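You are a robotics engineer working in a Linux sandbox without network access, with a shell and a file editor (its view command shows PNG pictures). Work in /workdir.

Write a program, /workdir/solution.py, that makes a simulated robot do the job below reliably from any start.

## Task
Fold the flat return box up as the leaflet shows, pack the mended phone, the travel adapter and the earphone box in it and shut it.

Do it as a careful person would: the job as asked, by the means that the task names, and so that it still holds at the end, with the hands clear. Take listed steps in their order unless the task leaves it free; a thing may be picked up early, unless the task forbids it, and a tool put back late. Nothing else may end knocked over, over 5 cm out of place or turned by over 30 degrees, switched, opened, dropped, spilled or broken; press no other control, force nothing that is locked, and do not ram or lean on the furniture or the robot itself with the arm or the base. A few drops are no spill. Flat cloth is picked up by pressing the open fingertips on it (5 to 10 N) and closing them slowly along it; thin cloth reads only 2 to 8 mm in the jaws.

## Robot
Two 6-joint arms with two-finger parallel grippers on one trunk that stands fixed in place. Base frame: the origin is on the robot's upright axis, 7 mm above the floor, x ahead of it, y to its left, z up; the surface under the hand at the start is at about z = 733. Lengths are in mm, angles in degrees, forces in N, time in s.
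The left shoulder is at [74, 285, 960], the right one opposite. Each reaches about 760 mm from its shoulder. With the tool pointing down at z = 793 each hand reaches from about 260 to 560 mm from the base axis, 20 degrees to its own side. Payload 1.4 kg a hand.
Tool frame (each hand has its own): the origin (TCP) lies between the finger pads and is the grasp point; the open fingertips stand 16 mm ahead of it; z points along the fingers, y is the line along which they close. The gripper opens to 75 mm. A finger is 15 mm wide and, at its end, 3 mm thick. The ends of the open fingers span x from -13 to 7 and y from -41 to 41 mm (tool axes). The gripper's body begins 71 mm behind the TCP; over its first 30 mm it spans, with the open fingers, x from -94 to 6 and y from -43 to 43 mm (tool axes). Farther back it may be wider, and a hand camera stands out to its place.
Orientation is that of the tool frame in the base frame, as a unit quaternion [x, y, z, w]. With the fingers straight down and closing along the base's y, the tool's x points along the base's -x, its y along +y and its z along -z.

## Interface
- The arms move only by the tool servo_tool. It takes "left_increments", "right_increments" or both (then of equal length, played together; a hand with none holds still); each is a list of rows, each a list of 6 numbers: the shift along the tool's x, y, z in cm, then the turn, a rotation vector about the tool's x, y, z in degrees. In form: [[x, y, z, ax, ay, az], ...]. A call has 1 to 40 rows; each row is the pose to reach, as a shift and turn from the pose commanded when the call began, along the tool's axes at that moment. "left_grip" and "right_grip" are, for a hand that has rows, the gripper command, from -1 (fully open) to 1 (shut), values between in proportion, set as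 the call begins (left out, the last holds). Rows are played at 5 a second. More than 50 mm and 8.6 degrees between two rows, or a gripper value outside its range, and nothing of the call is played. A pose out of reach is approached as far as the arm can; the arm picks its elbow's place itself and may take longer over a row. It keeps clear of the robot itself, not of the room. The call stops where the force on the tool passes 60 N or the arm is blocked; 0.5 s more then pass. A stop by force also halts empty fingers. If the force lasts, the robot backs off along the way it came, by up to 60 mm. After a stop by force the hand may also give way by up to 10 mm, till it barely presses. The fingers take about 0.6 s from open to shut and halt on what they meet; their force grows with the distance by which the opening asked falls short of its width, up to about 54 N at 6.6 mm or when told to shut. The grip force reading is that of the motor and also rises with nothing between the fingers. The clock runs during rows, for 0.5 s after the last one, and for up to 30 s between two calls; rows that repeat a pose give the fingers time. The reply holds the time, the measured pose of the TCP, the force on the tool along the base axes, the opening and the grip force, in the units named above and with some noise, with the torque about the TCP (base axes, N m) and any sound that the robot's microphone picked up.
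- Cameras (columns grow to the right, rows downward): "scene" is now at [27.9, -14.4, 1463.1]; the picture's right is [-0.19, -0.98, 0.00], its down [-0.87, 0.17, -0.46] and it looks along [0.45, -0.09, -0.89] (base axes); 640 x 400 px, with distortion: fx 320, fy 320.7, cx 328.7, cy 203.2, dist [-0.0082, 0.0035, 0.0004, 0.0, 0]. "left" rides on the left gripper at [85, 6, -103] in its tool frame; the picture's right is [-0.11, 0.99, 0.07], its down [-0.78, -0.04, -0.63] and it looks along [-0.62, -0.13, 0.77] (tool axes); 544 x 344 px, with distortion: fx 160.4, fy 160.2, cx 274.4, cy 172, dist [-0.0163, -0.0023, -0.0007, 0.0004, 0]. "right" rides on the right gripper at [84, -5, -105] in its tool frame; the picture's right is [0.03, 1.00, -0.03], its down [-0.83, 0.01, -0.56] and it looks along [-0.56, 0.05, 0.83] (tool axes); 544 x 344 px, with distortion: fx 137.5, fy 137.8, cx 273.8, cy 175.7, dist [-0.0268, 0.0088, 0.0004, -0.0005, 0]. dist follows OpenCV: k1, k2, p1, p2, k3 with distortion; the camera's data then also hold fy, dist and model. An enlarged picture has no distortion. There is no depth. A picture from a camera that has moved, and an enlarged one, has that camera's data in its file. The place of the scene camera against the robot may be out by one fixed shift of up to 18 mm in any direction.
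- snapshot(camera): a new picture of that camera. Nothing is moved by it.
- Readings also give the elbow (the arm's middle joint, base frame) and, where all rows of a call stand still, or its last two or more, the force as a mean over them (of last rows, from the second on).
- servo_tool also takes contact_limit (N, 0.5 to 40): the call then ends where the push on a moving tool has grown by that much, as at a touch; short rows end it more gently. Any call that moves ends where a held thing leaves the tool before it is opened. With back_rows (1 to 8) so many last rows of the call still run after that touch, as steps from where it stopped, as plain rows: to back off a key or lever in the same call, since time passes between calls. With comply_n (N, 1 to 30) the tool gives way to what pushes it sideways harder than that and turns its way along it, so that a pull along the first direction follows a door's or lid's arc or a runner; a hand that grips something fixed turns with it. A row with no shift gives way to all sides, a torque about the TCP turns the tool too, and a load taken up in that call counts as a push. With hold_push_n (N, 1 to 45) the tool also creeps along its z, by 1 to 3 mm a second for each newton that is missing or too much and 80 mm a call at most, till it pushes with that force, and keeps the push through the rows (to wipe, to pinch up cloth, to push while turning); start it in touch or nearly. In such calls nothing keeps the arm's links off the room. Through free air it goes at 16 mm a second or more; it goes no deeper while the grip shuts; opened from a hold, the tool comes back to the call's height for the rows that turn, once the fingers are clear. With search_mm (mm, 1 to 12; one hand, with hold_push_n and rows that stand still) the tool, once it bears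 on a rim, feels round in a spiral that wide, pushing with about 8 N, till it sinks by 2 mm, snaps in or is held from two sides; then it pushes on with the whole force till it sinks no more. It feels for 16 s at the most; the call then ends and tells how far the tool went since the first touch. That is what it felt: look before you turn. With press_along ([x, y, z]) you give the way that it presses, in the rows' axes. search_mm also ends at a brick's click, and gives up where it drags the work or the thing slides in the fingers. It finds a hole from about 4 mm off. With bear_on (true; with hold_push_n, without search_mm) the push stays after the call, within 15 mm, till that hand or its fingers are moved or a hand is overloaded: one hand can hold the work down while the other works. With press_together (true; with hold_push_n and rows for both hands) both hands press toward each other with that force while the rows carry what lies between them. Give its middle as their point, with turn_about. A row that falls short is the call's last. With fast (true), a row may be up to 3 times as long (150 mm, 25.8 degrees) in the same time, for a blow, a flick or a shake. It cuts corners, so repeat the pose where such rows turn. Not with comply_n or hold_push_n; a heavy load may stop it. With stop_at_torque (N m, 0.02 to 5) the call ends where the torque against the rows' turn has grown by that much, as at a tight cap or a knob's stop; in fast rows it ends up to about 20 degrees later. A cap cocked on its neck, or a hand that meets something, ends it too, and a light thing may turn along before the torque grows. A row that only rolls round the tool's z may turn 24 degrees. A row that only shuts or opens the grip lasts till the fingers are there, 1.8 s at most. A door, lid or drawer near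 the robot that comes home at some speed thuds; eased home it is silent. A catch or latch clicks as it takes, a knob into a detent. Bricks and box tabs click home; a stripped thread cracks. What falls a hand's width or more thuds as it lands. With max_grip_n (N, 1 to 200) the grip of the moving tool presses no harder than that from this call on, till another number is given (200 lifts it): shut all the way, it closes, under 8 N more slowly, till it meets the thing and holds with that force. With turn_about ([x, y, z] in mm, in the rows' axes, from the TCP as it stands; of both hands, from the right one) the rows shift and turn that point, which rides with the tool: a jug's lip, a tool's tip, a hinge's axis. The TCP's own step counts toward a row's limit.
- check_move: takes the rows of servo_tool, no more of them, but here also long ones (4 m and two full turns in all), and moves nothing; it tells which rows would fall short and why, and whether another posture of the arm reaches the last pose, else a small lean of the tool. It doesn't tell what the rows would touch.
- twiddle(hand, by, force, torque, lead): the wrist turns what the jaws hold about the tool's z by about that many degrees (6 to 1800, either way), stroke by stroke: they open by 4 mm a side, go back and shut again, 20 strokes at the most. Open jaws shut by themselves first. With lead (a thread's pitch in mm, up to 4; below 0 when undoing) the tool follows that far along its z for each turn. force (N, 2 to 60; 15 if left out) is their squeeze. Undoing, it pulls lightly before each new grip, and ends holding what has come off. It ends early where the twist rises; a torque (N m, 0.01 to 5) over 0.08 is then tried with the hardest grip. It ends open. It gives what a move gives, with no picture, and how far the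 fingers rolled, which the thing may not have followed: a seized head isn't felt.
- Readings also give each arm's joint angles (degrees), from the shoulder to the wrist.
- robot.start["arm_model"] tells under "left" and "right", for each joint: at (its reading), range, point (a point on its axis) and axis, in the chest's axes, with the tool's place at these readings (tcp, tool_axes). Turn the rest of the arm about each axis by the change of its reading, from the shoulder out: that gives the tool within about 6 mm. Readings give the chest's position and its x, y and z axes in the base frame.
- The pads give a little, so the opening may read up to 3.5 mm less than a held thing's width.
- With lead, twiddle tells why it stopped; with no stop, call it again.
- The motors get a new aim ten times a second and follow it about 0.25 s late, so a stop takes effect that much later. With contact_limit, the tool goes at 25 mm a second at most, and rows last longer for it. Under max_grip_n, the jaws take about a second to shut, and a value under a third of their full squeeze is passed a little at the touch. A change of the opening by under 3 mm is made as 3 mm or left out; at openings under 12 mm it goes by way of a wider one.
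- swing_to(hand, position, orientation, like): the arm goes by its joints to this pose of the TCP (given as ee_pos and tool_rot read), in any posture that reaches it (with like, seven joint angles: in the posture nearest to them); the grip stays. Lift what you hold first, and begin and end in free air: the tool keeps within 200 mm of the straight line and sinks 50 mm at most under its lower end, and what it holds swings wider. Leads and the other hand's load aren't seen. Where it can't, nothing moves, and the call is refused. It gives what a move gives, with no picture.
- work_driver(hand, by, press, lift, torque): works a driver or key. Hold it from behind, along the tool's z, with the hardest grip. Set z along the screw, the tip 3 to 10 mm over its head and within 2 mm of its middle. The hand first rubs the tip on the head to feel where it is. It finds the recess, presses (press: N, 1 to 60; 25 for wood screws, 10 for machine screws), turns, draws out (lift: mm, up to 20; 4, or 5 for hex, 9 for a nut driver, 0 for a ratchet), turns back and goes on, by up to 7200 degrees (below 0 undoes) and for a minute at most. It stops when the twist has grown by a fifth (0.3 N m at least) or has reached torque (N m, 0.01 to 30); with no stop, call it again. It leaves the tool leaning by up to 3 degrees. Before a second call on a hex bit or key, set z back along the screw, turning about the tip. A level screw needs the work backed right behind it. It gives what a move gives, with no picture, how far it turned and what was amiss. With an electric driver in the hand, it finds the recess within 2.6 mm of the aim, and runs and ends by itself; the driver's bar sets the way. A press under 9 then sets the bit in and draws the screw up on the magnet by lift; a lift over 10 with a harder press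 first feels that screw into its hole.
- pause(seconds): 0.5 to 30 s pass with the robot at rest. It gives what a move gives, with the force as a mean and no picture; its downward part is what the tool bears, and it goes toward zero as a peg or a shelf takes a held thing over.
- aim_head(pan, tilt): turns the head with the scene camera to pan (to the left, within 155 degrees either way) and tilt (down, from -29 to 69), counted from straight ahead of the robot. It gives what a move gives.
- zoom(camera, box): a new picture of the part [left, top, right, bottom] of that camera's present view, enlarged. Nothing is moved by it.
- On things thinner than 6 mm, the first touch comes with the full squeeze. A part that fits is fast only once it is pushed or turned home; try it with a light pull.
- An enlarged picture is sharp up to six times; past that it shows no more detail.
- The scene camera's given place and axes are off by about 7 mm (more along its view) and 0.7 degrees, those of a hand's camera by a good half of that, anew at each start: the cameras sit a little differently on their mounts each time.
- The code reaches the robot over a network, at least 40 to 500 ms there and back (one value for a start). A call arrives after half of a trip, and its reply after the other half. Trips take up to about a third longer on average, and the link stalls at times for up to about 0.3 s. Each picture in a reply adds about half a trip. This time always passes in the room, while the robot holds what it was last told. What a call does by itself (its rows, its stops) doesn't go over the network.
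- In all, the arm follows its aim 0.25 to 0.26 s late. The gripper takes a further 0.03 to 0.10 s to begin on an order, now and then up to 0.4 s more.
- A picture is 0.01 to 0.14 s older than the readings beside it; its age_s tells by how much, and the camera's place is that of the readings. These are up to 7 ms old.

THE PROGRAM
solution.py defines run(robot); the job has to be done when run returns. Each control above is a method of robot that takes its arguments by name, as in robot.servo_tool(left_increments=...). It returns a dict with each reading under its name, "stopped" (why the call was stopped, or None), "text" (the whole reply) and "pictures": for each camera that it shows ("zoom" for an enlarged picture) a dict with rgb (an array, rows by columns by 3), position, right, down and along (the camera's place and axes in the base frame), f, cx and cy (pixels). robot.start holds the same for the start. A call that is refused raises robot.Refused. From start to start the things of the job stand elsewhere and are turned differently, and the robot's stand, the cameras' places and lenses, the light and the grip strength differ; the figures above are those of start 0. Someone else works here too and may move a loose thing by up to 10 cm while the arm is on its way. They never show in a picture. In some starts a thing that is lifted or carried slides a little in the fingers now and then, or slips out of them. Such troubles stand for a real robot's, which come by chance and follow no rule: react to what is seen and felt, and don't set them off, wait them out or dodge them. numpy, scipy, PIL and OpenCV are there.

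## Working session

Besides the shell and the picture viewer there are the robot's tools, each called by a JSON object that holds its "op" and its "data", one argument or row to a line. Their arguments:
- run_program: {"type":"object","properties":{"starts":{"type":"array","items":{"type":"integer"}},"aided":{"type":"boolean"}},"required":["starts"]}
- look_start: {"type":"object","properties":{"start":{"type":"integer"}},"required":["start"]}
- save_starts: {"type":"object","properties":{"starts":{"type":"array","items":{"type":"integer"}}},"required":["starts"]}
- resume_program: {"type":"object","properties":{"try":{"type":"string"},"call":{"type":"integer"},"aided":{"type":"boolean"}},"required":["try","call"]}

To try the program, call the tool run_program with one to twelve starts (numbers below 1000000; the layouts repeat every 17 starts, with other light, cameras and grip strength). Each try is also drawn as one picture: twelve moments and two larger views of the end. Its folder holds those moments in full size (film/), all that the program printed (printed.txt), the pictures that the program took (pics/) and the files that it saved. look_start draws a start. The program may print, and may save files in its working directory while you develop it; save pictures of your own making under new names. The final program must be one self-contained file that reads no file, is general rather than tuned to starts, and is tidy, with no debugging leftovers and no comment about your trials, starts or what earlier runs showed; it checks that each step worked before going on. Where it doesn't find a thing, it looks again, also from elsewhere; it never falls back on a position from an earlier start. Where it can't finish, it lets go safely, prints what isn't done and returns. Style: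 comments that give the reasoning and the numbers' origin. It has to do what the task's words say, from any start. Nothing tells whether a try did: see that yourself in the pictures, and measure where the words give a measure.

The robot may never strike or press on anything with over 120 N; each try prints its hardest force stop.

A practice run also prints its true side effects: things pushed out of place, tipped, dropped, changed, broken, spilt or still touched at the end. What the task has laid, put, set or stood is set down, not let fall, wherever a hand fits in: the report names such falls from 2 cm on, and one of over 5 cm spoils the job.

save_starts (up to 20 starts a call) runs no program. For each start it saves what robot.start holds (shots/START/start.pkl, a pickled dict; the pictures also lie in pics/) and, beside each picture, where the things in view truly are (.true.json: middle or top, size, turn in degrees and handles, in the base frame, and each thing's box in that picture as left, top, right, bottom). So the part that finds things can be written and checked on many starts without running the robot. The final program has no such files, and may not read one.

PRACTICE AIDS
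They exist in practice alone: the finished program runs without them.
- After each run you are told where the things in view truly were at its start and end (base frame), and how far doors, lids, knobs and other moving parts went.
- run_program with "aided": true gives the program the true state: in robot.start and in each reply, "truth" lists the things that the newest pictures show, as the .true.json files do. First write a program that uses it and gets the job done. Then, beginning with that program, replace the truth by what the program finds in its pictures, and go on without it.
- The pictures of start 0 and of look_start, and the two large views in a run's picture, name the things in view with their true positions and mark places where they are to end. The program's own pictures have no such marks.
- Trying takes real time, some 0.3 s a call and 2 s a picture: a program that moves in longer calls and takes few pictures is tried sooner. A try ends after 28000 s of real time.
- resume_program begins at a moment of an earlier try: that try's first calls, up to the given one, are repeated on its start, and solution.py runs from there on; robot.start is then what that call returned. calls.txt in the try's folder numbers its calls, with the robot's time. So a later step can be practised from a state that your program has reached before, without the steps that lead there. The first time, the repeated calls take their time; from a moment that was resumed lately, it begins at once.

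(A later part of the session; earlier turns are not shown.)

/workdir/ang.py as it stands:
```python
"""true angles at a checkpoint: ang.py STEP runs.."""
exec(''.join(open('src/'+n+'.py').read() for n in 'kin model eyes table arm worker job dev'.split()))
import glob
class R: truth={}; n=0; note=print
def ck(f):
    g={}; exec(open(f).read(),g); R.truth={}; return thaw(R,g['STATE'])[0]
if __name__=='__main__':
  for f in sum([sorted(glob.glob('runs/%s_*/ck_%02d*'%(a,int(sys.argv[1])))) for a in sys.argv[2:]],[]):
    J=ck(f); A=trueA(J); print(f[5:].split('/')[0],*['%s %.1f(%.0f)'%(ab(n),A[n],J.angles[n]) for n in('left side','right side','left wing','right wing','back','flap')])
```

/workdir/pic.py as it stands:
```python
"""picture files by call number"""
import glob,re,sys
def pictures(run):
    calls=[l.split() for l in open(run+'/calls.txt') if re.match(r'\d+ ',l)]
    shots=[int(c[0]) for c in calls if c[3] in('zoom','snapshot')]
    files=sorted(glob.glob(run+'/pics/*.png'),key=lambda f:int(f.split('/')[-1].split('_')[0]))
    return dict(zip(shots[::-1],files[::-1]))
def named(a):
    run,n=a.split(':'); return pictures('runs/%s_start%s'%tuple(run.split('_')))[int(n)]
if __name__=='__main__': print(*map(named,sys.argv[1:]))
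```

```bash
cd /workdir && cat src/eyes.py
```

```text
# ---------------------------------------------------------------- cameras
class View:
    """A picture with its lens and the pose of its camera (x right, y down, z along)."""

    def __init__(self, picture):
        self.rgb = np.asarray(picture["rgb"], np.float32)
        self.f = np.array([picture["f"], picture.get("fy", picture["f"])], float)
        self.centre = np.array([picture["cx"], picture["cy"]], float)
        self.dist = np.array(picture.get("dist", np.zeros(5)), float)
        axes = np.array([picture["right"], picture["down"], picture["along"]], float).T
        self.given = pose(Rotation.from_matrix(axes).as_matrix(), picture["position"])
        self.pose = self.given
        self.size = np.array(self.rgb.shape[1::-1])

    def project(self, points, camera=None):
        """Pixels of points; those behind the camera or far outside its view come out far off the picture."""
        c = apply(inv(self.pose if camera is None else camera), points)
        z = np.maximum(c[..., 2], 1e-3)
        x, y = c[..., 0] / z, c[..., 1] / z
        k1, k2, p1, p2 = self.dist[:4]
        r2 = np.minimum(x * x + y * y, 6.0)
        k = 1 + k1 * r2 + k2 * r2 * r2
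        near = r2 < 6.0
        return np.stack([x * k + near * (2 * p1 * x * y + p2 * (r2 + 2 * x * x)),
                         y * k + near * (2 * p2 * x * y + p1 * (r2 + 2 * y * y))], -1) * self.f + self.centre

    def rays(self, pixels):
        matrix = np.array([[self.f[0], 0, self.centre[0]], [0, self.f[1], self.centre[1]], [0, 0, 1]])
        xy = cv2.undistortPoints(np.asarray(pixels, float).reshape(-1, 1, 2), matrix, self.dist).reshape(-1, 2)
        return np.c_[xy, np.ones(len(xy))] @ self.pose[:3, :3].T

    def on_plane(self, pixels, z):
        d = self.rays(pixels)
        return self.pose[:3, 3] + d * ((z - self.pose[2, 3]) / d[:, 2:])

    def inside(self, pixels, border=2):
        return ((pixels > border) & (pixels < self.size - 1 - border)).all(-1)


def sample(image, pixels):
    p = np.clip(pixels, -10, 3000).astype(np.float32)
    return cv2.remap(image, p[..., 0], p[..., 1], cv2.INTER_LINEAR, borderMode=cv2.BORDER_REPLICATE)


def twist(v):
    """A small motion from three shifts (mm) and three turns (degrees)."""
    return pose(rotv(np.radians(v[3:6])), v[:3])


def tone_of(rgb):
    """Warmth (log red/blue), greenness and log brightness: a colour cast or the light only shifts these."""
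    r, g, b = np.moveaxis(np.log(cv2.GaussianBlur(rgb, (0, 0), 0.8) + 8), -1, 0)
    return np.stack([r - b, g - (r + b) / 2, (r + g + b) / 3], -1)


def ramp(x, low, high):
    return np.clip((x - low) / (high - low), 0, 1)


def disc(radius):
    return cv2.getStructuringElement(cv2.MORPH_ELLIPSE, (2 * int(radius) + 1,) * 2)


def silhouette(shape, solids):
    """Mask of convex solids, each given by the pixels of its corners."""
    mask = np.zeros(shape, np.uint8)
    for corners in solids:
        cv2.fillConvexPoly(mask, cv2.convexHull(np.int32(np.clip(corners, -1500, 2000) * 16)), 1, shift=4)
    return mask


def masked_sum(image, mask):
    return cv2.mean(image, mask)[0] * cv2.countNonZero(mask)


def search(score, guess, bounds, rounds=45):
    """Maximise a score of many parameter sets at once; where it is indifferent, stay near the guess."""
    guess, bounds = np.array(guess, float), np.array(bounds, float)
    span = bounds[:, 1] - bounds[:, 0]

    def cost(p):
        return 60 * (((p.T - guess) / span) ** 2).sum(1) - score(p)
    start = np.clip(guess, bounds[:, 0] + 0.01, bounds[:, 1] - 0.01)
    best = differential_evolution(cost, bounds, x0=start, popsize=10, maxiter=rounds, tol=0, mutation=(0.4, 0.9), recombination=0.8,
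                                  seed=0, polish=False, vectorized=True, updating="deferred")
    return best.x, -best.fun


def grid(xs, ys):
    return np.stack([*np.meshgrid(xs, ys, indexing="ij"), np.zeros((len(xs), len(ys)))], -1)


CELL = 4.0
PLAN = grid(np.arange(120, 940, CELL), np.arange(-600, 601, CELL))       # the table as seen from above
AROUND = grid(*[np.arange(-340, 341, CELL)] * 2)


def depth_in(yaw, x0, x1, half_width):
    """How deep each cell around the origin lies within a turned rectangle (below 0: outside)."""
    x, y, _ = np.moveaxis(AROUND @ rot(EZ, yaw), -1, 0)
    return np.minimum(np.minimum(x - x0, x1 - x), half_width - np.abs(y))


def around(place, radius):
    return np.linalg.norm(PLAN[..., :2] - place[:2, 3], axis=-1) < radius


def summed(image, kernel):
    return cv2.filter2D(np.float32(image), -1, np.float32(kernel), borderType=cv2.BORDER_CONSTANT)


def palette(view, z):
    """The table's tone in this camera, and how much warmer and redder the card is: the bluest parts ahead are table."""
    pixels = view.project(grid(np.arange(340, 720, CELL), np.arange(-450, 450, CELL)) + z * EZ)
    tones = sample(tone_of(view.rgb), pixels)[view.inside(pixels)]
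    table = np.median(tones[tones[:, 0] < np.percentile(tones[:, 0], 50)], 0)
    warmth, green, _ = (tones - table).T
    card = (warmth > 0.42) & (warmth < 1.1)
    return table, np.median(np.r_[0.6, warmth[card]]), np.median(np.r_[0.23, (warmth / 2 - green)[card]])


def box_solids(view, box, angles):
    return [view.project(apply(box @ t, CORNERS[name])) for name, t in panel_poses(angles).items()]


class Sight:
    """A picture sorted by colour against the blue-grey table, which fills much of every picture."""

    def __init__(self, view, table, card, red, lookalikes=0):
        self.view = view
        tone = tone_of(view.rgb)
        near = (np.abs(tone - table) < (0.11, 0.06, 0.4)).all(-1)
        warmth, green, light = np.moveaxis(np.float32(tone - (np.median(tone[near], 0) if near.mean() > 0.05 else table)), -1, 0)
        self.tone = np.dstack([warmth, green, light])
        # Grey things (arms, floor, adapter) are about 0.22 warmer than the table, the card about 0.6.
        self.table = ramp(np.abs(warmth), 0.16, 0.09) * ramp(np.abs(green), 0.1, 0.05) * ramp(light, -0.6, -0.4) * ramp(light, 0.3, 0.18)
        hue = green / np.maximum(warmth, 0.1)         # red -0.3, orange -0.1 to 0.2, yellow 0.35
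        self.card = ramp(warmth / card, 0.5, 0.7) * ramp(warmth / card, 2.1, 1.8) * (1 - lookalikes)
        # Orange has 0.2 more red against green than card. Glare halves that, but makes it lighter than any card.
        glare = ramp(light - np.percentile(np.r_[0, light[self.card > 0.9]], 90), 0.1, 0.25)
        orange = ramp(warmth / 2 - green - red + 0.07 * glare, 0.07, 0.14) * ramp(np.abs(hue - 0.03), 0.27, 0.2)
        self.colour = {"blue": ramp(warmth, -0.09, -0.18),
                       "orange": orange,
                       "white": ramp(light, 0.08, 0.2) * (1 - self.card) * ramp(np.abs(warmth - 0.25), 0.25, 0.15)}
        # What is neither card nor table may hide the card, so it hardly counts against it.
        self.evidence = np.float32(1.05 * self.card - 0.95 * self.table - 0.05)
        # The open flutes make a cut edge a dark line.
        lines = cv2.morphologyEx(light, cv2.MORPH_BLACKHAT, disc(5))
        self.flutes = cv2.GaussianBlur(np.float32(ramp(lines, 0.05, 0.45) * cv2.dilate(self.card, disc(3))), (0, 0), 1.5)

    def from_above(self, image, z):
        pixels = self.view.project(PLAN + z * EZ)
        return sample(np.float32(image), pixels) * self.view.inside(pixels)

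    def unexplained(self, box, angles, edged):
        """The dark lines, less those of panels that are known to lie flat on the table: a raised edge may line up with them."""
        known = np.zeros_like(self.flutes)
        for name, t in panel_poses(angles).items():
            if name not in edged and np.allclose(t, np.eye(4)):
                for point in self.view.project(apply(box, CUT_EDGES[name][:, :3])):
                    cv2.circle(known, np.int32(np.clip(point, -99, 3000)).tolist(), 4, 0.7, -1)
        return self.flutes * (1 - known)

    def box_score(self, boxes, angles, edged, flutes):
        """For a stack of poses and angles: card covered less table covered, plus cut edges that lie on dark lines."""
        view, poses = self.view, panel_poses(angles)
        total = np.array([masked_sum(self.evidence, silhouette(self.card.shape, c)) for c in zip(*box_solids(view, boxes, angles))])
        for name in [n for n in edged if len(CUT_EDGES.get(n, ()))]:
            t, edge = boxes @ poses[name], CUT_EDGES[name]
            points = apply(t, edge[:, :3])
            to_eye = view.pose[:3, 3] - points
            facing = (edge[:, 3:] @ np.swapaxes(t[:, :3, :3], 1, 2) * to_eye).sum(-1) / np.linalg.norm(to_eye, axis=-1)
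            pixels = view.project(points)
            total += 30 * (sample(flutes, pixels) * view.inside(pixels) * ramp(facing, 0.2, 0.7)).sum(1)
        return total

    def box_mask(self, box, angles):
        return silhouette(self.card.shape, box_solids(self.view, box, angles))

    def misfit(self, box, angles):
        """The share of the outline that has table just inside it or card just outside."""
        mask = self.box_mask(box, angles)
        inner = cv2.erode(mask, disc(3)) - cv2.erode(mask, disc(6))
        outer = cv2.dilate(mask, disc(6)) - cv2.dilate(mask, disc(3))
        wrong = masked_sum(self.table, inner) + masked_sum(self.card, outer)
        return (wrong + 20) / (wrong + masked_sum(self.card, inner) + 20)

    def find_item(self, item, z, where):
        """The best match (score up to 2, pose) for an item that lies at height z on the cells `where` of the plan."""
        length, width, height = item.size
        own = self.colour[item.colour]
        foreign = np.maximum((1 - self.table) * (1 - self.card) * (1 - self.colour["blue"]) * (1 - self.colour["orange"]), own)
        maps = [self.from_above(m, z + height / 2) for m in (1 - foreign, own)]
        if item.colour != "blue":          # the phone's white and red keys lie within its blue frame
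            maps[1] *= 1 - cv2.morphologyEx(np.uint8(self.from_above(cv2.dilate(self.colour["blue"], disc(1)), z + height / 2) > 0.7),
                                            cv2.MORPH_CLOSE, disc(int(26 / CELL)))
        matches = []
        for yaw in range(0, 180, 12):
            depth = depth_in(yaw, -length / 2, length / 2, width / 2)[60:-60, 60:-60]
            inside, ring = depth > 0, (depth < -14) & (depth > -28)
            # An item fills its rectangle, lies free all round (unlike the labels and cases of the
            # chargers' row) and shows its colour on a good part of it.
            score = summed(maps[0], ring / ring.sum() - inside / inside.sum()) + np.minimum(summed(maps[1], inside / inside.sum()) / item.share, 1)
            cell = np.unravel_index((score * where).argmax(), score.shape)
            matches.append((score[cell] * where[cell], *PLAN[cell][:2], yaw))
        match, x, y, yaw = max(matches)
        _, place = max((self.fit_block(item, np.float32(own + foreign - 1), (x, y, z, yaw + turn)) for turn in (0, 90)), key=lambda fit: fit[0])
        return match, max((place, place @ flat_pose(0, 0, 0, 180)), key=lambda way: self.pins_ahead(item, way))

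    def fit_block(self, item, evidence, guess):
        """Score and pose of the block that covers most of the evidence and whose top's rim lies on edges of the picture."""
        half = np.array(item.size) * (0.5, 0.5, 1)
        corners = np.array(list(product((-1, 1), (-1, 1), (0, 1)))) * half
        out = np.repeat([EX, -EX, EY, -EY], 9, 0)
        rim = (out + np.cross(EZ, out) * np.tile(np.linspace(-0.8, 0.8, 9), 4)[:, None] + EZ) * half
        x, y, z, yaw = guess
        area = cv2.countNonZero(silhouette(evidence.shape, [self.view.project(apply(flat_pose(*guess), corners))])) + 1

        def score(p):
            def pixels(points):
                return self.view.project(apply(flat_pose(p[0], p[1], z, p[2]), points * p[3][:, None, None]))
            covered = np.array([masked_sum(evidence, silhouette(evidence.shape, [solid])) for solid in pixels(corners)])
            step = sample(self.tone, pixels(rim + 1.5 * out)) - sample(self.tone, pixels(rim - 2.5 * out))
            return 2000 * (covered / area + ramp(np.linalg.norm(step, axis=-1), 0.04, 0.3).mean(1))
        p, best = search(score, (x, y, yaw, 1), [(x - 20, x + 20), (y - 20, y + 20), (yaw - 50, yaw + 50), (0.9, 1.1)], 35)
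        return best, flat_pose(p[0], p[1], z, p[2])

    def pins_ahead(self, item, place):
        """The adapter's pins make stripes beyond its +x end. When its body hides them, the dark socket in the other end shows."""
        def light(points):
            return sample(self.tone[..., 2], self.view.project(apply(place, points + item.size[2] / 2 * EZ)))
        end = item.size[0] / 2
        profile = np.median(light(grid(end + np.arange(7, 17), np.arange(-14, 14.5, 0.5))), 0)
        stripes = np.abs(2 * profile[6:-6] - profile[:-12] - profile[12:]).mean()
        socket = light(grid([-end], (-11, 0, 11)))[0] @ (0.5, -1, 0.5)
        return stripes + 0.2 * max(socket, 0) * (unit(apply(inv(place), self.view.pose[:3, 3]))[0] < -0.3)


def fit_box(sights, box, angles, ranges, shift, turn):
    """The box's place, and the folds named in ranges, that explain the pictures best; first the fit's score."""
    names = list(ranges)

    def state(p):
        return flat_pose(p[0], p[1], box[2, 3], p[2]), {**angles, **dict(zip(names, p[3:]))}
    guess = [box[0, 3], box[1, 3], yaw_of(box)]
    bounds = [(g - d, g + d) for g, d in zip(guess, (shift, shift, turn))] + list(ranges.values())
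    flutes = {s: s.unexplained(box, angles, names) for s in sights}
    p, best = search(lambda p: sum(s.box_score(*state(p), names, flutes[s]) for s in sights), guess + [angles[n] for n in names], bounds)
    return (best, *state(p))


BLANK_EDGES = np.vstack(list(CUT_EDGES.values()))


def blank_edges(view, camera, reach):
    """Where the flat blank's edges show within so many pixels of their predicted places."""
    points, normals = BLANK_EDGES[:, :3].copy(), BLANK_EDGES[:, 3:]
    # An edge turned away shows its upper rim; of one that faces the camera, the upper third still looks like card.
    points[:, 2] = np.where(((camera[:3, 3] - points) * normals).sum(1) > 0, 1.9, CARD)
    pixels = view.project(points, camera)
    along = view.project(points + np.cross(EZ, normals), camera) - pixels
    out = np.c_[along[:, 1], -along[:, 0]] / (np.linalg.norm(along, axis=1)[:, None] + 1e-9)
    out *= np.sign(((view.project(points + normals, camera) - pixels) * out).sum(1))[:, None]
    steps = np.arange(-reach - 3, reach + 3.01, 0.5)
    profile = sample(view.rgb, pixels[:, None] + steps[None, :, None] * out[:, None])
    warmth = profile[..., 0] - profile[..., 2]
    drop, steps = warmth[:, :-4] - warmth[:, 4:], steps[2:-2]
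    rows, window = np.arange(len(points)), np.arange(-4, 5)
    peak = 4 + (drop * np.exp(-0.5 * (steps / reach) ** 2))[:, 4:-4].argmax(1)
    weights = np.clip(drop[rows[:, None], peak[:, None] + window] - 0.2 * drop[rows, peak][:, None], 0, None)
    found = pixels + (steps[peak] + 0.5 * (weights @ window) / (weights.sum(1) + 1e-9))[:, None] * out
    # The card shows 0.55 to 0.95 of the table's blue; where a dark finger hides it, there is less blue outside.
    unhidden = profile[rows, peak + 7, 2] > 0.88 * profile[rows, peak - 3, 2]
    good = view.inside(found, 4) & view.inside(pixels) & (drop[rows, peak] > 12) & unhidden
    return points[good], found[good], out[good]


def aim_at_blank(view, camera):
    """Turn a roughly known camera (box frame) so that the flat blank's outline falls on the card's."""
    warmth = cv2.GaussianBlur(view.rgb[..., 0] - view.rgb[..., 2], (0, 0), 2.5)
    probes = np.stack([BLANK_EDGES[::2, :3] + side * BLANK_EDGES[::2, 3:] for side in (-8, 8)])

    def contrast(candidate):
        pixels = view.project(probes, candidate)
        within, without = sample(warmth, pixels)
        return ((within - without) * view.inside(pixels).all(0)).sum()
    return max((camera @ twist(np.array([0, 0, 0, a, b, roll])) for roll in range(-6, 7, 3)
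                for a in np.arange(-14, 14.1, 1.4) for b in np.arange(-11.2, 11.3, 1.4)), key=contrast)


def locate_camera(view, camera):
    """The camera's pose in the frame of the flat blank, with its covariance; None if the edges don't match."""
    for reach in (10, 8, 5, 3, 2, 2):
        points, found, out = blank_edges(view, camera, reach)
        if len(points) < 60:
            return None

        def residuals(motion):
            return ((view.project(points, camera @ twist(motion)) - found) * out).sum(1)
        for _ in range(3):
            r = residuals(np.zeros(6))
            j = np.stack([(residuals(0.01 * e) - r) / 0.01 for e in np.eye(6)], 1)
            weight = 1 / (1 + (4 * r / reach) ** 2)
            normal = j.T @ (j * weight[:, None])
            camera = camera @ twist(-np.linalg.solve(normal + 0.01 * reach ** 2 * np.eye(6), j.T @ (weight * r)))
    # An edge is found to about half a pixel.
    return (camera, 0.25 * np.linalg.inv(normal + 1e-6 * np.eye(6))) if np.median(np.abs(r)) < 0.5 else None
```

```bash
cd /workdir && cat it.py; python3 it.py 110_68:337:ta
```

```text
"""it.py run:call:item ... picture, classes, and the fit"""
from ang import *
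from pic import pictures
import json
def load(f):
    d=json.load(open(f[:-4]+'.json')); d['rgb']=cv2.imread(f)[...,::-1]; return View(d)
IT=dict(ph=PHONE,phone=PHONE,ta=ADAPTER,eb=EARPHONES)
def sight(run,n,J=None,L=None):
    J=J or ck(glob.glob(run+'/ck_13*')[0]); f=pictures(run)[n]; v=load(f); cam=f[:-4].split('_')[-1]; L=L or pickle.load(open(run+'/log.pkl','rb'))
    if cam in('zoom','scene'): v.pose=v.given@J.scene_error; cam='scene'
    else:
        a=getattr(J.rig,cam); a.read([r for _,_,r,m in L if m<=n and 'left_ee_pos' in r][-1]); v.pose=a.camera(a.q)
    T={t['name']:t for r in L if r[3]<=n for t in r[2].get('truth') or []}
    return J,Sight(v,*J.palettes[cam]),T
if __name__=='__main__':
  ims=[]
  for a in sys.argv[1:]:
    run,n,it=a.split(':'); run='runs/%s_start%s'%tuple(run.split('_')); it=IT[it]; J,s,T=sight(run,int(n)); t=T[TN.get(it.name,it.name)]; c=apply(J.W,t['centre'])
    m,p=s.find_item(it,J.box[2,3],around(pose(p=c),30)); print(a,'%.2f'%m,I(apply(inv(p),c)[:2]),round((yaw_of(p)-t['yaw']+90)%180-90))
    im=np.ascontiguousarray(np.uint8(s.view.rgb[...,::-1])); cl=np.uint8(255*np.dstack([s.table,s.card,s.colour[it.colour]])); l,w,h=it.size
    cv2.polylines(im,[np.int32(s.view.project(apply(p,[(l/2,w/2,h),(l/2,-w/2,h),(-l/2,-w/2,h),(-l/2,w/2,h)])))],True,(0,0,255),1)
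    px=s.view.project(c+70*np.r_[np.eye(3),-np.eye(3)]); r=int(np.ptp(px,axis=0).max()); u=tuple(map(float,s.view.project(c)))
    ims.append(np.vstack([cv2.resize(cv2.getRectSubPix(x,(r,r),u),(250,250),interpolation=cv2.INTER_CUBIC) for x in(im,cl)]))
  cv2.imwrite('pics/a.png',np.hstack(ims))
110_68:337:ta 0.96 10,2 0
```

View /workdir/pics/a.png

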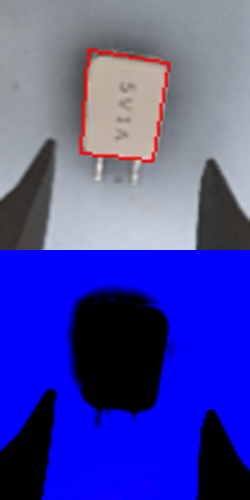

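```bash
cd /workdir && python3 pic.py 110_68:337; cp $(python3 pic.py 110_68:337) pics/b.png; cat src/worker.py
```

```text
runs/110_start68/pics/382_right.png


# ---------------------------------------------------------------- looking, and moves that all steps use
HOLD = 36.0          # N on the card: with a friction of 0.45 on the table it withstands the prying finger
NO_PUSH = np.zeros(3)
# Poses for pictures of the blank, spread like those of the folding: fingertip (mm from the box), heading, leans.
SURVEY_POSES = [((-20, 20, 90), 180, 0, 0), ((-30, 110, 70), 180, 0, 35), ((-70, 60, 70), 120, -25, 10), ((20, 30, 70), 240, 10, 10),
                ((-40, -50, 70), 160, -10, 20), ((60, 100, 80), 210, 5, -5), ((-80, 20, 60), 170, -18, 0), ((110, 30, 70), 100, -10, 30)]


def attitude(heading, lean_x=0.0, lean_y=0.0, sign=1):
    """Tool axes with the camera side toward heading and the hand leaning toward +x, +y; sign -1 mirrors in y."""
    return rotv(np.radians([-sign * lean_y, lean_x, 0])) @ rot(EZ, sign * (heading - 180)) @ DOWN


def tip_at(axes, point, tip=TIP):
    """The tool pose that puts its point tip at a point."""
    return pose(axes, np.asarray(point, float) - axes @ np.asarray(tip, float))


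class Worker:
    """Knows where the box is and how far each crease is folded."""

    def __init__(self, robot):
        self.robot, self.rig = robot, Rig(robot)
        self.box = flat_pose(430, -50, 740, 0)       # the middle of the search
        self.angles = dict.fromkeys(FOLDS + ["rock"], 0.0)
        self.scene_error = np.eye(4)
        self.palettes = {}
        self.working = {}                            # the folds that the present step may change, with their ranges
        self.attempt = 0                             # how often the present step has failed
        self.overview = self.table = self.held = None

    def scene(self):
        self.overview = View(self.robot.snapshot(camera="scene")["pictures"]["scene"])
        self.overview.pose = self.overview.given @ self.scene_error
        if not self.table:
            self.palettes["scene"] = palette(self.overview, self.box[2, 3])
        return Sight(self.overview, *self.palettes["scene"])

    def zoom(self, points, margin):
        """An enlarged scene picture of these points and so many mm around them."""
        pixels = self.overview.project(np.reshape(points, (-1, 1, 3)) + margin * np.r_[np.eye(3), -np.eye(3)]).reshape(-1, 2)
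        size = self.overview.size
        corners = np.r_[np.clip(pixels.min(0), 0, size - 40), np.clip(pixels.max(0), 40, size)]
        view = View(self.robot.zoom(camera="scene", box=[int(c) for c in corners])["pictures"]["zoom"])
        view.pose = view.given @ self.scene_error
        return Sight(view, *self.palettes["scene"], self.table.lookalikes(view) if self.table else 0)

    def hand_sight(self, arm):
        return Sight(self.rig.hand_view(arm), *self.palettes[arm.name])

    def corners(self, angles):
        return np.vstack([apply(self.box @ t, CORNERS[name]) for name, t in panel_poses(angles).items()])

    def rise(self, name):
        """How high a panel reaches over the table."""
        return apply(panel_poses(self.angles)[name], CORNERS[name])[:, 2].max()

    def look(self, arm=None, folds=None):
        """Find the box anew, and the folds given as name: (least, expected, most).

        From above a fold hardly shows, so the camera of a free hand beside it helps. If the model doesn't fit, the box
        may have been moved, or else another fold has changed.
        """
        folds = folds or {}
        guess = {**self.angles, **{name: f[1] for name, f in folds.items()}}
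        asked = {name: f[::2] for name, f in folds.items()}
        # Once the inner wall is latched, the tray's folds can't change.
        others = [{name: (-50 if "ear" in name else 0, 125) for name in group}
                  for group in LID_GROUPS + TRAY_GROUPS * int(self.angles["inner"] != 90) if any(self.angles[name] for name in group)]
        close = [self.hand_sight(arm)] if arm else []
        for shift, turn, free in [(20, 8, asked), (140, 50, asked)] + [(140, 50, {**other, **asked}) for other in others]:
            scene = self.zoom(self.corners(guess), shift + 10)
            _, box, angles = fit_box([scene] + close, self.box, guess, free, shift, turn)
            self.saw(scene, close, box, angles, {n: (f[0], guess[n], f[1]) for n, f in free.items()}, guess)  # DEV
            if scene.misfit(box, angles) < 0.12:
                self.box, self.angles = box, angles
                return angles
        raise Failed("the box does not look as it should")

    def check(self, arm=None, expected=None):
        """Look what has become of the folds that are being worked on."""
        guess = {**self.angles, **(expected or {})}
        return self.look(arm, {name: (least, guess[name], most) for name, (least, most) in self.working.items()})

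    def find_blank(self):
        """Find the flat blank. Its known size and level lie also correct the scene camera and give the table's height."""
        self.park(*self.rig.arms)
        for pan, tilt in ((-4, 61), (20, 58), (-28, 58)):
            self.rig.take(self.robot.aim_head(pan=pan, tilt=tilt))
            sight = self.scene()
            fits = [fit_box([sight], flat_pose(430, 8 * pan, self.box[2, 3], yaw), {}, {}, 220, 55) for yaw in (0, 90, 180, 270)]
            self.box = max(fits, key=lambda fit: fit[0])[1]
            if sight.misfit(self.box, {}) > 0.25:
                continue
            view = self.zoom(self.corners({}), 25).view
            found = locate_camera(view, inv(self.box) @ view.pose)
            if found:
                seen = view.given @ inv(found[0])
                self.box = flat_pose(*seen[:3, 3], yaw_of(seen))
                self.scene_error = inv(view.given) @ self.box @ found[0]
                sight.view.pose = sight.view.given @ self.scene_error
                self.table = Table(sight, self.box)
                self.zero()  # DEV
                return
        raise Failed("the flat box is not to be seen")

    def survey(self):
        """With the hands out of the way, note where the other things stand now: someone may have moved one."""
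        self.release()
        self.park(*self.rig.arms)
        self.table.note_things(self.scene(), self.box, self.angles)

    def calibrate(self, poses):
        """Learn each arm's reading errors from its camera's pictures of the flat blank."""
        before = self.box
        for arm in self.rig.arms:
            arm.sightings, misses = [], []
            for point, *turn in poses:
                target = tip_at(attitude(*turn, arm.sign), self.box[:3, 3] + np.multiply(point, (1, arm.sign, 1)))
                if not self.can_reach(arm, target):
                    continue
                self.rig.move({arm: target}, speed=160, dwell=2, free=True)
                view = self.rig.hand_view(arm)
                camera = inv(self.box) @ view.pose
                found = locate_camera(view, aim_at_blank(view, camera) if len(arm.sightings) < 3 else camera)
                if found:
                    self.palettes.setdefault(arm.name, palette(view, self.box[2, 3]))
                    arm.sightings.append((view.q, self.box @ found[0], found[1]))
                    misses = arm.calibrate()
            self.robot.note(arm.name, np.array(misses), arm.errors[:9])  # DEV
            self.park(arm)
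            if np.sum(np.less(misses, 3)) < len(poses) / 2:          # in standard deviations
                raise Failed(f"the {arm.name} hand's pictures of the flat box don't agree")
        self.look()
        if gap(before, self.box)[0] > 4:
            raise Failed("the flat box moved while it was measured")

    @property
    def facing(self):
        """1 if the lid points away from the robot, -1 if the box lies the other way round."""
        return 1 if self.box[0, 0] >= 0 else -1

    @property
    def frame(self):
        """The box frame, turned half round if need be: the two sides are alike either way."""
        return self.box @ np.diag([self.facing, self.facing, 1, 1])

    def side_of(self, arm):
        return "left side" if arm.sign == self.facing else "right side"

    def at(self, axes, point, tip=TIP):
        """Like tip_at, with axes and point in the box frame."""
        return self.frame @ tip_at(axes, point, tip)

    def along(self, vector):
        return self.frame[:3, :3] @ np.asarray(vector, float)

    def tip(self, arm):
        return apply(inv(self.frame) @ arm.now, TIP)

    @staticmethod
    def can_reach(arm, target):
        """Within the joints' ranges, and with camera and wrist off the shoulder plate (x under 145, z about 885)."""
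        parts = apply(target, [(90, 0, -122), (-44, 0, -165)])
        clear = np.hypot(np.maximum(parts[:, 0] - 145, 0), parts[:, 2] - 885) > (50, 85)
        return clear.all() and arm.margin(arm.reach(target, arm.q_goal)) > 5

    def is_at(self, place, within_x, within_y, within_yaw):
        off = inv(place) @ self.box
        return abs(off[0, 3]) < within_x and abs(off[1, 3]) < within_y and abs(yaw_of(off)) < within_yaw

    @staticmethod
    def on_side(arm, angle, radius, outside=3.0, x=0.0, crease=HALF_Y):
        """A point of a side or wing on the arm's side of the box, folded up by an angle."""
        return (x, arm.sign * crease, CARD / 2) + rot(EX, arm.sign * angle) @ (0, arm.sign * radius, -outside)

    def raised(self, tool, height):
        return shifted(tool, EZ * max(0.0, self.box[2, 3] + height - apply(tool, TIP)[2]))

    def travel(self, targets, height=90.0, grip=None):
        """Up, across with the fingertips at least so high over the table, and down to the targets."""
        paths = {arm: [self.raised(arm.goal, height), self.raised(target, height), target] for arm, target in targets.items()}
        for arm, path in paths.items():
            if gap(*path[:2])[1] > 130:          # the short way round might lead past the wrist's stop
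                path.insert(1, pose(attitude(160, -5, 10, arm.sign), (path[0][:3, 3] + path[1][:3, 3]) / 2))
        self.rig.move(paths, speed=160, push=dict.fromkeys(targets, NO_PUSH),
                      grip=dict.fromkeys(targets, grip) if np.isscalar(grip) else grip, dwell=1)

    def park(self, *arms):
        """Out of the scene camera's view of the table, by a way that keeps each hand off its own upper arm."""
        parked = {arm: pose(attitude(195, sign=arm.sign), (250, arm.sign * 375, 930)) for arm in arms}
        paths = {}
        for arm, target in parked.items():
            if gap(arm.goal, target)[0] > 30:
                up = self.raised(arm.goal, 120)
                paths[arm] = [up, shifted(blend(up, target, 0.4), max(0.0, 340 - up[0, 3]) * EX), target]
        self.rig.move(paths, speed=180, push=dict.fromkeys(arms, NO_PUSH))
        # Only out here can the jaws shut without catching anything.
        self.rig.move({arm: arm.goal for arm in arms if arm.width > 3}, grip=dict.fromkeys(arms, 0), dwell=3)
        self.say("park")  # DEV

    def let_up(self, arm, by=(0, 0, 30)):
        """Take the push off where the hand is, then move away."""
        if self.held and self.held[0] is arm:
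            self.held = None
        here = arm.stay()
        self.rig.move({arm: [here, shifted(here, self.along(by))]}, push={arm: NO_PUSH}, speed=70, roughly=True)
        if arm.adrift:
            self.rig.anchor(arm)

    def release(self):
        if self.held:
            self.let_up(self.held[0], (0, 0, 50))

    def back_off(self):
        """After trouble: both hands let go and draw back upward, the higher one first."""
        rig, arms = self.rig, sorted(self.rig.arms, key=lambda arm: -self.tip(arm)[2])
        # Hands at the lid or behind the tray leave sideways: rising, they would drag the box along by its lid.
        at_lid = [arm for arm in arms if self.angles["back"] > 25 and abs(self.tip(arm)[1]) < 100]
        on_lid = [arm for arm in at_lid if self.tip(arm)[2] > 58]
        with suppress(Failed):
            rig.move({arm: arm.stay() for arm in arms}, push=dict.fromkeys(arms, NO_PUSH),
                     grip={arm: OPEN if arm in on_lid else arm.width + 20 for arm in arms}, dwell=4, max_grip_n=200)
        for aside, arm in product((0, 30, 60), arms):          # aside, if the trunk or the other hand is in the way
            x, y, z = self.tip(arm)
            lack = (190 if arm in on_lid else 125) - z
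            with suppress(Failed):
                if arm in at_lid and (arm in on_lid or x > HALF_X) and arm.sign * y < 130:
                    self.let_up(arm, (15, 160 * arm.sign - y, 25))
                if lack > 15 or arm.adrift:
                    self.let_up(arm, (aside * (arm.now[0, 3] < 330), aside * arm.sign, np.clip(lack, 0, 35 if aside == 30 else 200)))

    def hold(self, arm, x, y, *turn):
        """Pin the card down with shut fingertips, the hand leaning out of the other's way."""
        if self.held != (arm, x, y):
            self.release()
            other, place = self.rig.other(arm), self.at(attitude(*turn, arm.sign), (x, arm.sign * y, 0))
            self.travel({arm: shifted(place, 30 * EZ),
                         other: self.at(attitude(180, 0, 15, other.sign), (max(x - 60, -20), other.sign * 170, 90))}, grip=0)
            self.rig.move({arm: place}, speed=45)
            self.rig.move({arm: arm.now}, push={arm: HOLD * self.along((0, -0.2 * arm.sign, -1))}, dwell=1)
            self.held = (arm, x, y)
            self.say("hold", arm)  # DEV
            self.look()
            if np.linalg.norm(self.tip(arm) - (x, arm.sign * y, 0)) > 22:
                raise Failed("the finger does not pin the card where it should")

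    def bring(self, x, borne):
        """Carry the box by a raised side to the place for the next step, unless it is there."""
        def place():          # a box that lies the wrong way round takes two turns: the wrist rolls 130 degrees
            return self.table.station(x, borne, 0 if self.facing > 0 else -50)
        to = self.box
        for _ in range(4):
            if self.is_at(shifted(place(), 3 * EX), 11, 15 if self.attempt else 25, 6):
                return
            self.survey()
            to = shifted(place(), np.clip((to - self.box)[:3, 3], -15, 15))          # allow for what the last move missed by
            arm = self.rig.left if -90 < yaw_of(self.box) < -15 or self.angles["right side"] < 50 else self.rig.right
            angle = self.angles[self.side_of(arm)]
            turning = gap(self.box, to)[1] > 20
            lean, forward = (-12, -40) if self.angles["back"] + self.angles["lid"] > 60 else (0, 45 * turning)          # off a steep lid
            grasp = self.at(attitude(180, lean, 90 - angle, arm.sign), self.on_side(arm, angle, 29, 0, forward * self.facing))
            self.travel({arm: shifted(grasp, 35 * EZ)}, grip=40)
            self.rig.move({arm: grasp}, speed=60, dwell=1)
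            self.rig.move({arm: grasp}, grip={arm: 0}, dwell=5, max_grip_n=20)
            self.say("pinch", arm)  # DEV
            # It turns about the middle of the whole sheet, and then high enough to pass over the items. The hand rolls
            # outward by as much as the floor sags in the side's crease.
            middle, held = pose(p=(58, 0, 0)), inv(self.box) @ arm.now
            side = np.sign(held[1, 3])
            lifted = shifted(turn_about(EX, (0, side * HALF_Y, 0), -27 * side * turning) @ held, (50 if turning else 6) * EZ)
            path = [blend(self.box @ middle, to @ middle, s) @ inv(middle) @ lifted for s in np.linspace(0, 1, 7)]
            self.box = to
            if FINE:  # DEV
                for p in path: self.rig.move({arm: p}, speed=70); self.say("z " + I([self.robot.truth[n]["centre"][2] - self.box[2, 3] + self.W[2, 3] for n in ("box", "lid flap", "inner wall", "left lid wing", "right lid wing")]), arm)  # DEV
                path = path[-1:]  # DEV
            self.rig.move({arm: path + [to @ held]}, speed=70, dwell=1)
            self.rig.insist([arm], {arm: NO_PUSH}, (1, 1, 0))
            self.say("brought", arm)  # DEV
            self.rig.move({arm: arm.stay()}, push={arm: NO_PUSH})
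            self.rig.move({arm: arm.goal}, grip={arm: 30}, dwell=3, max_grip_n=200)
            self.park(arm)
            self.look(None, {name: (0, self.angles[name], 100) for name in FOLDS if "side" in name})
```

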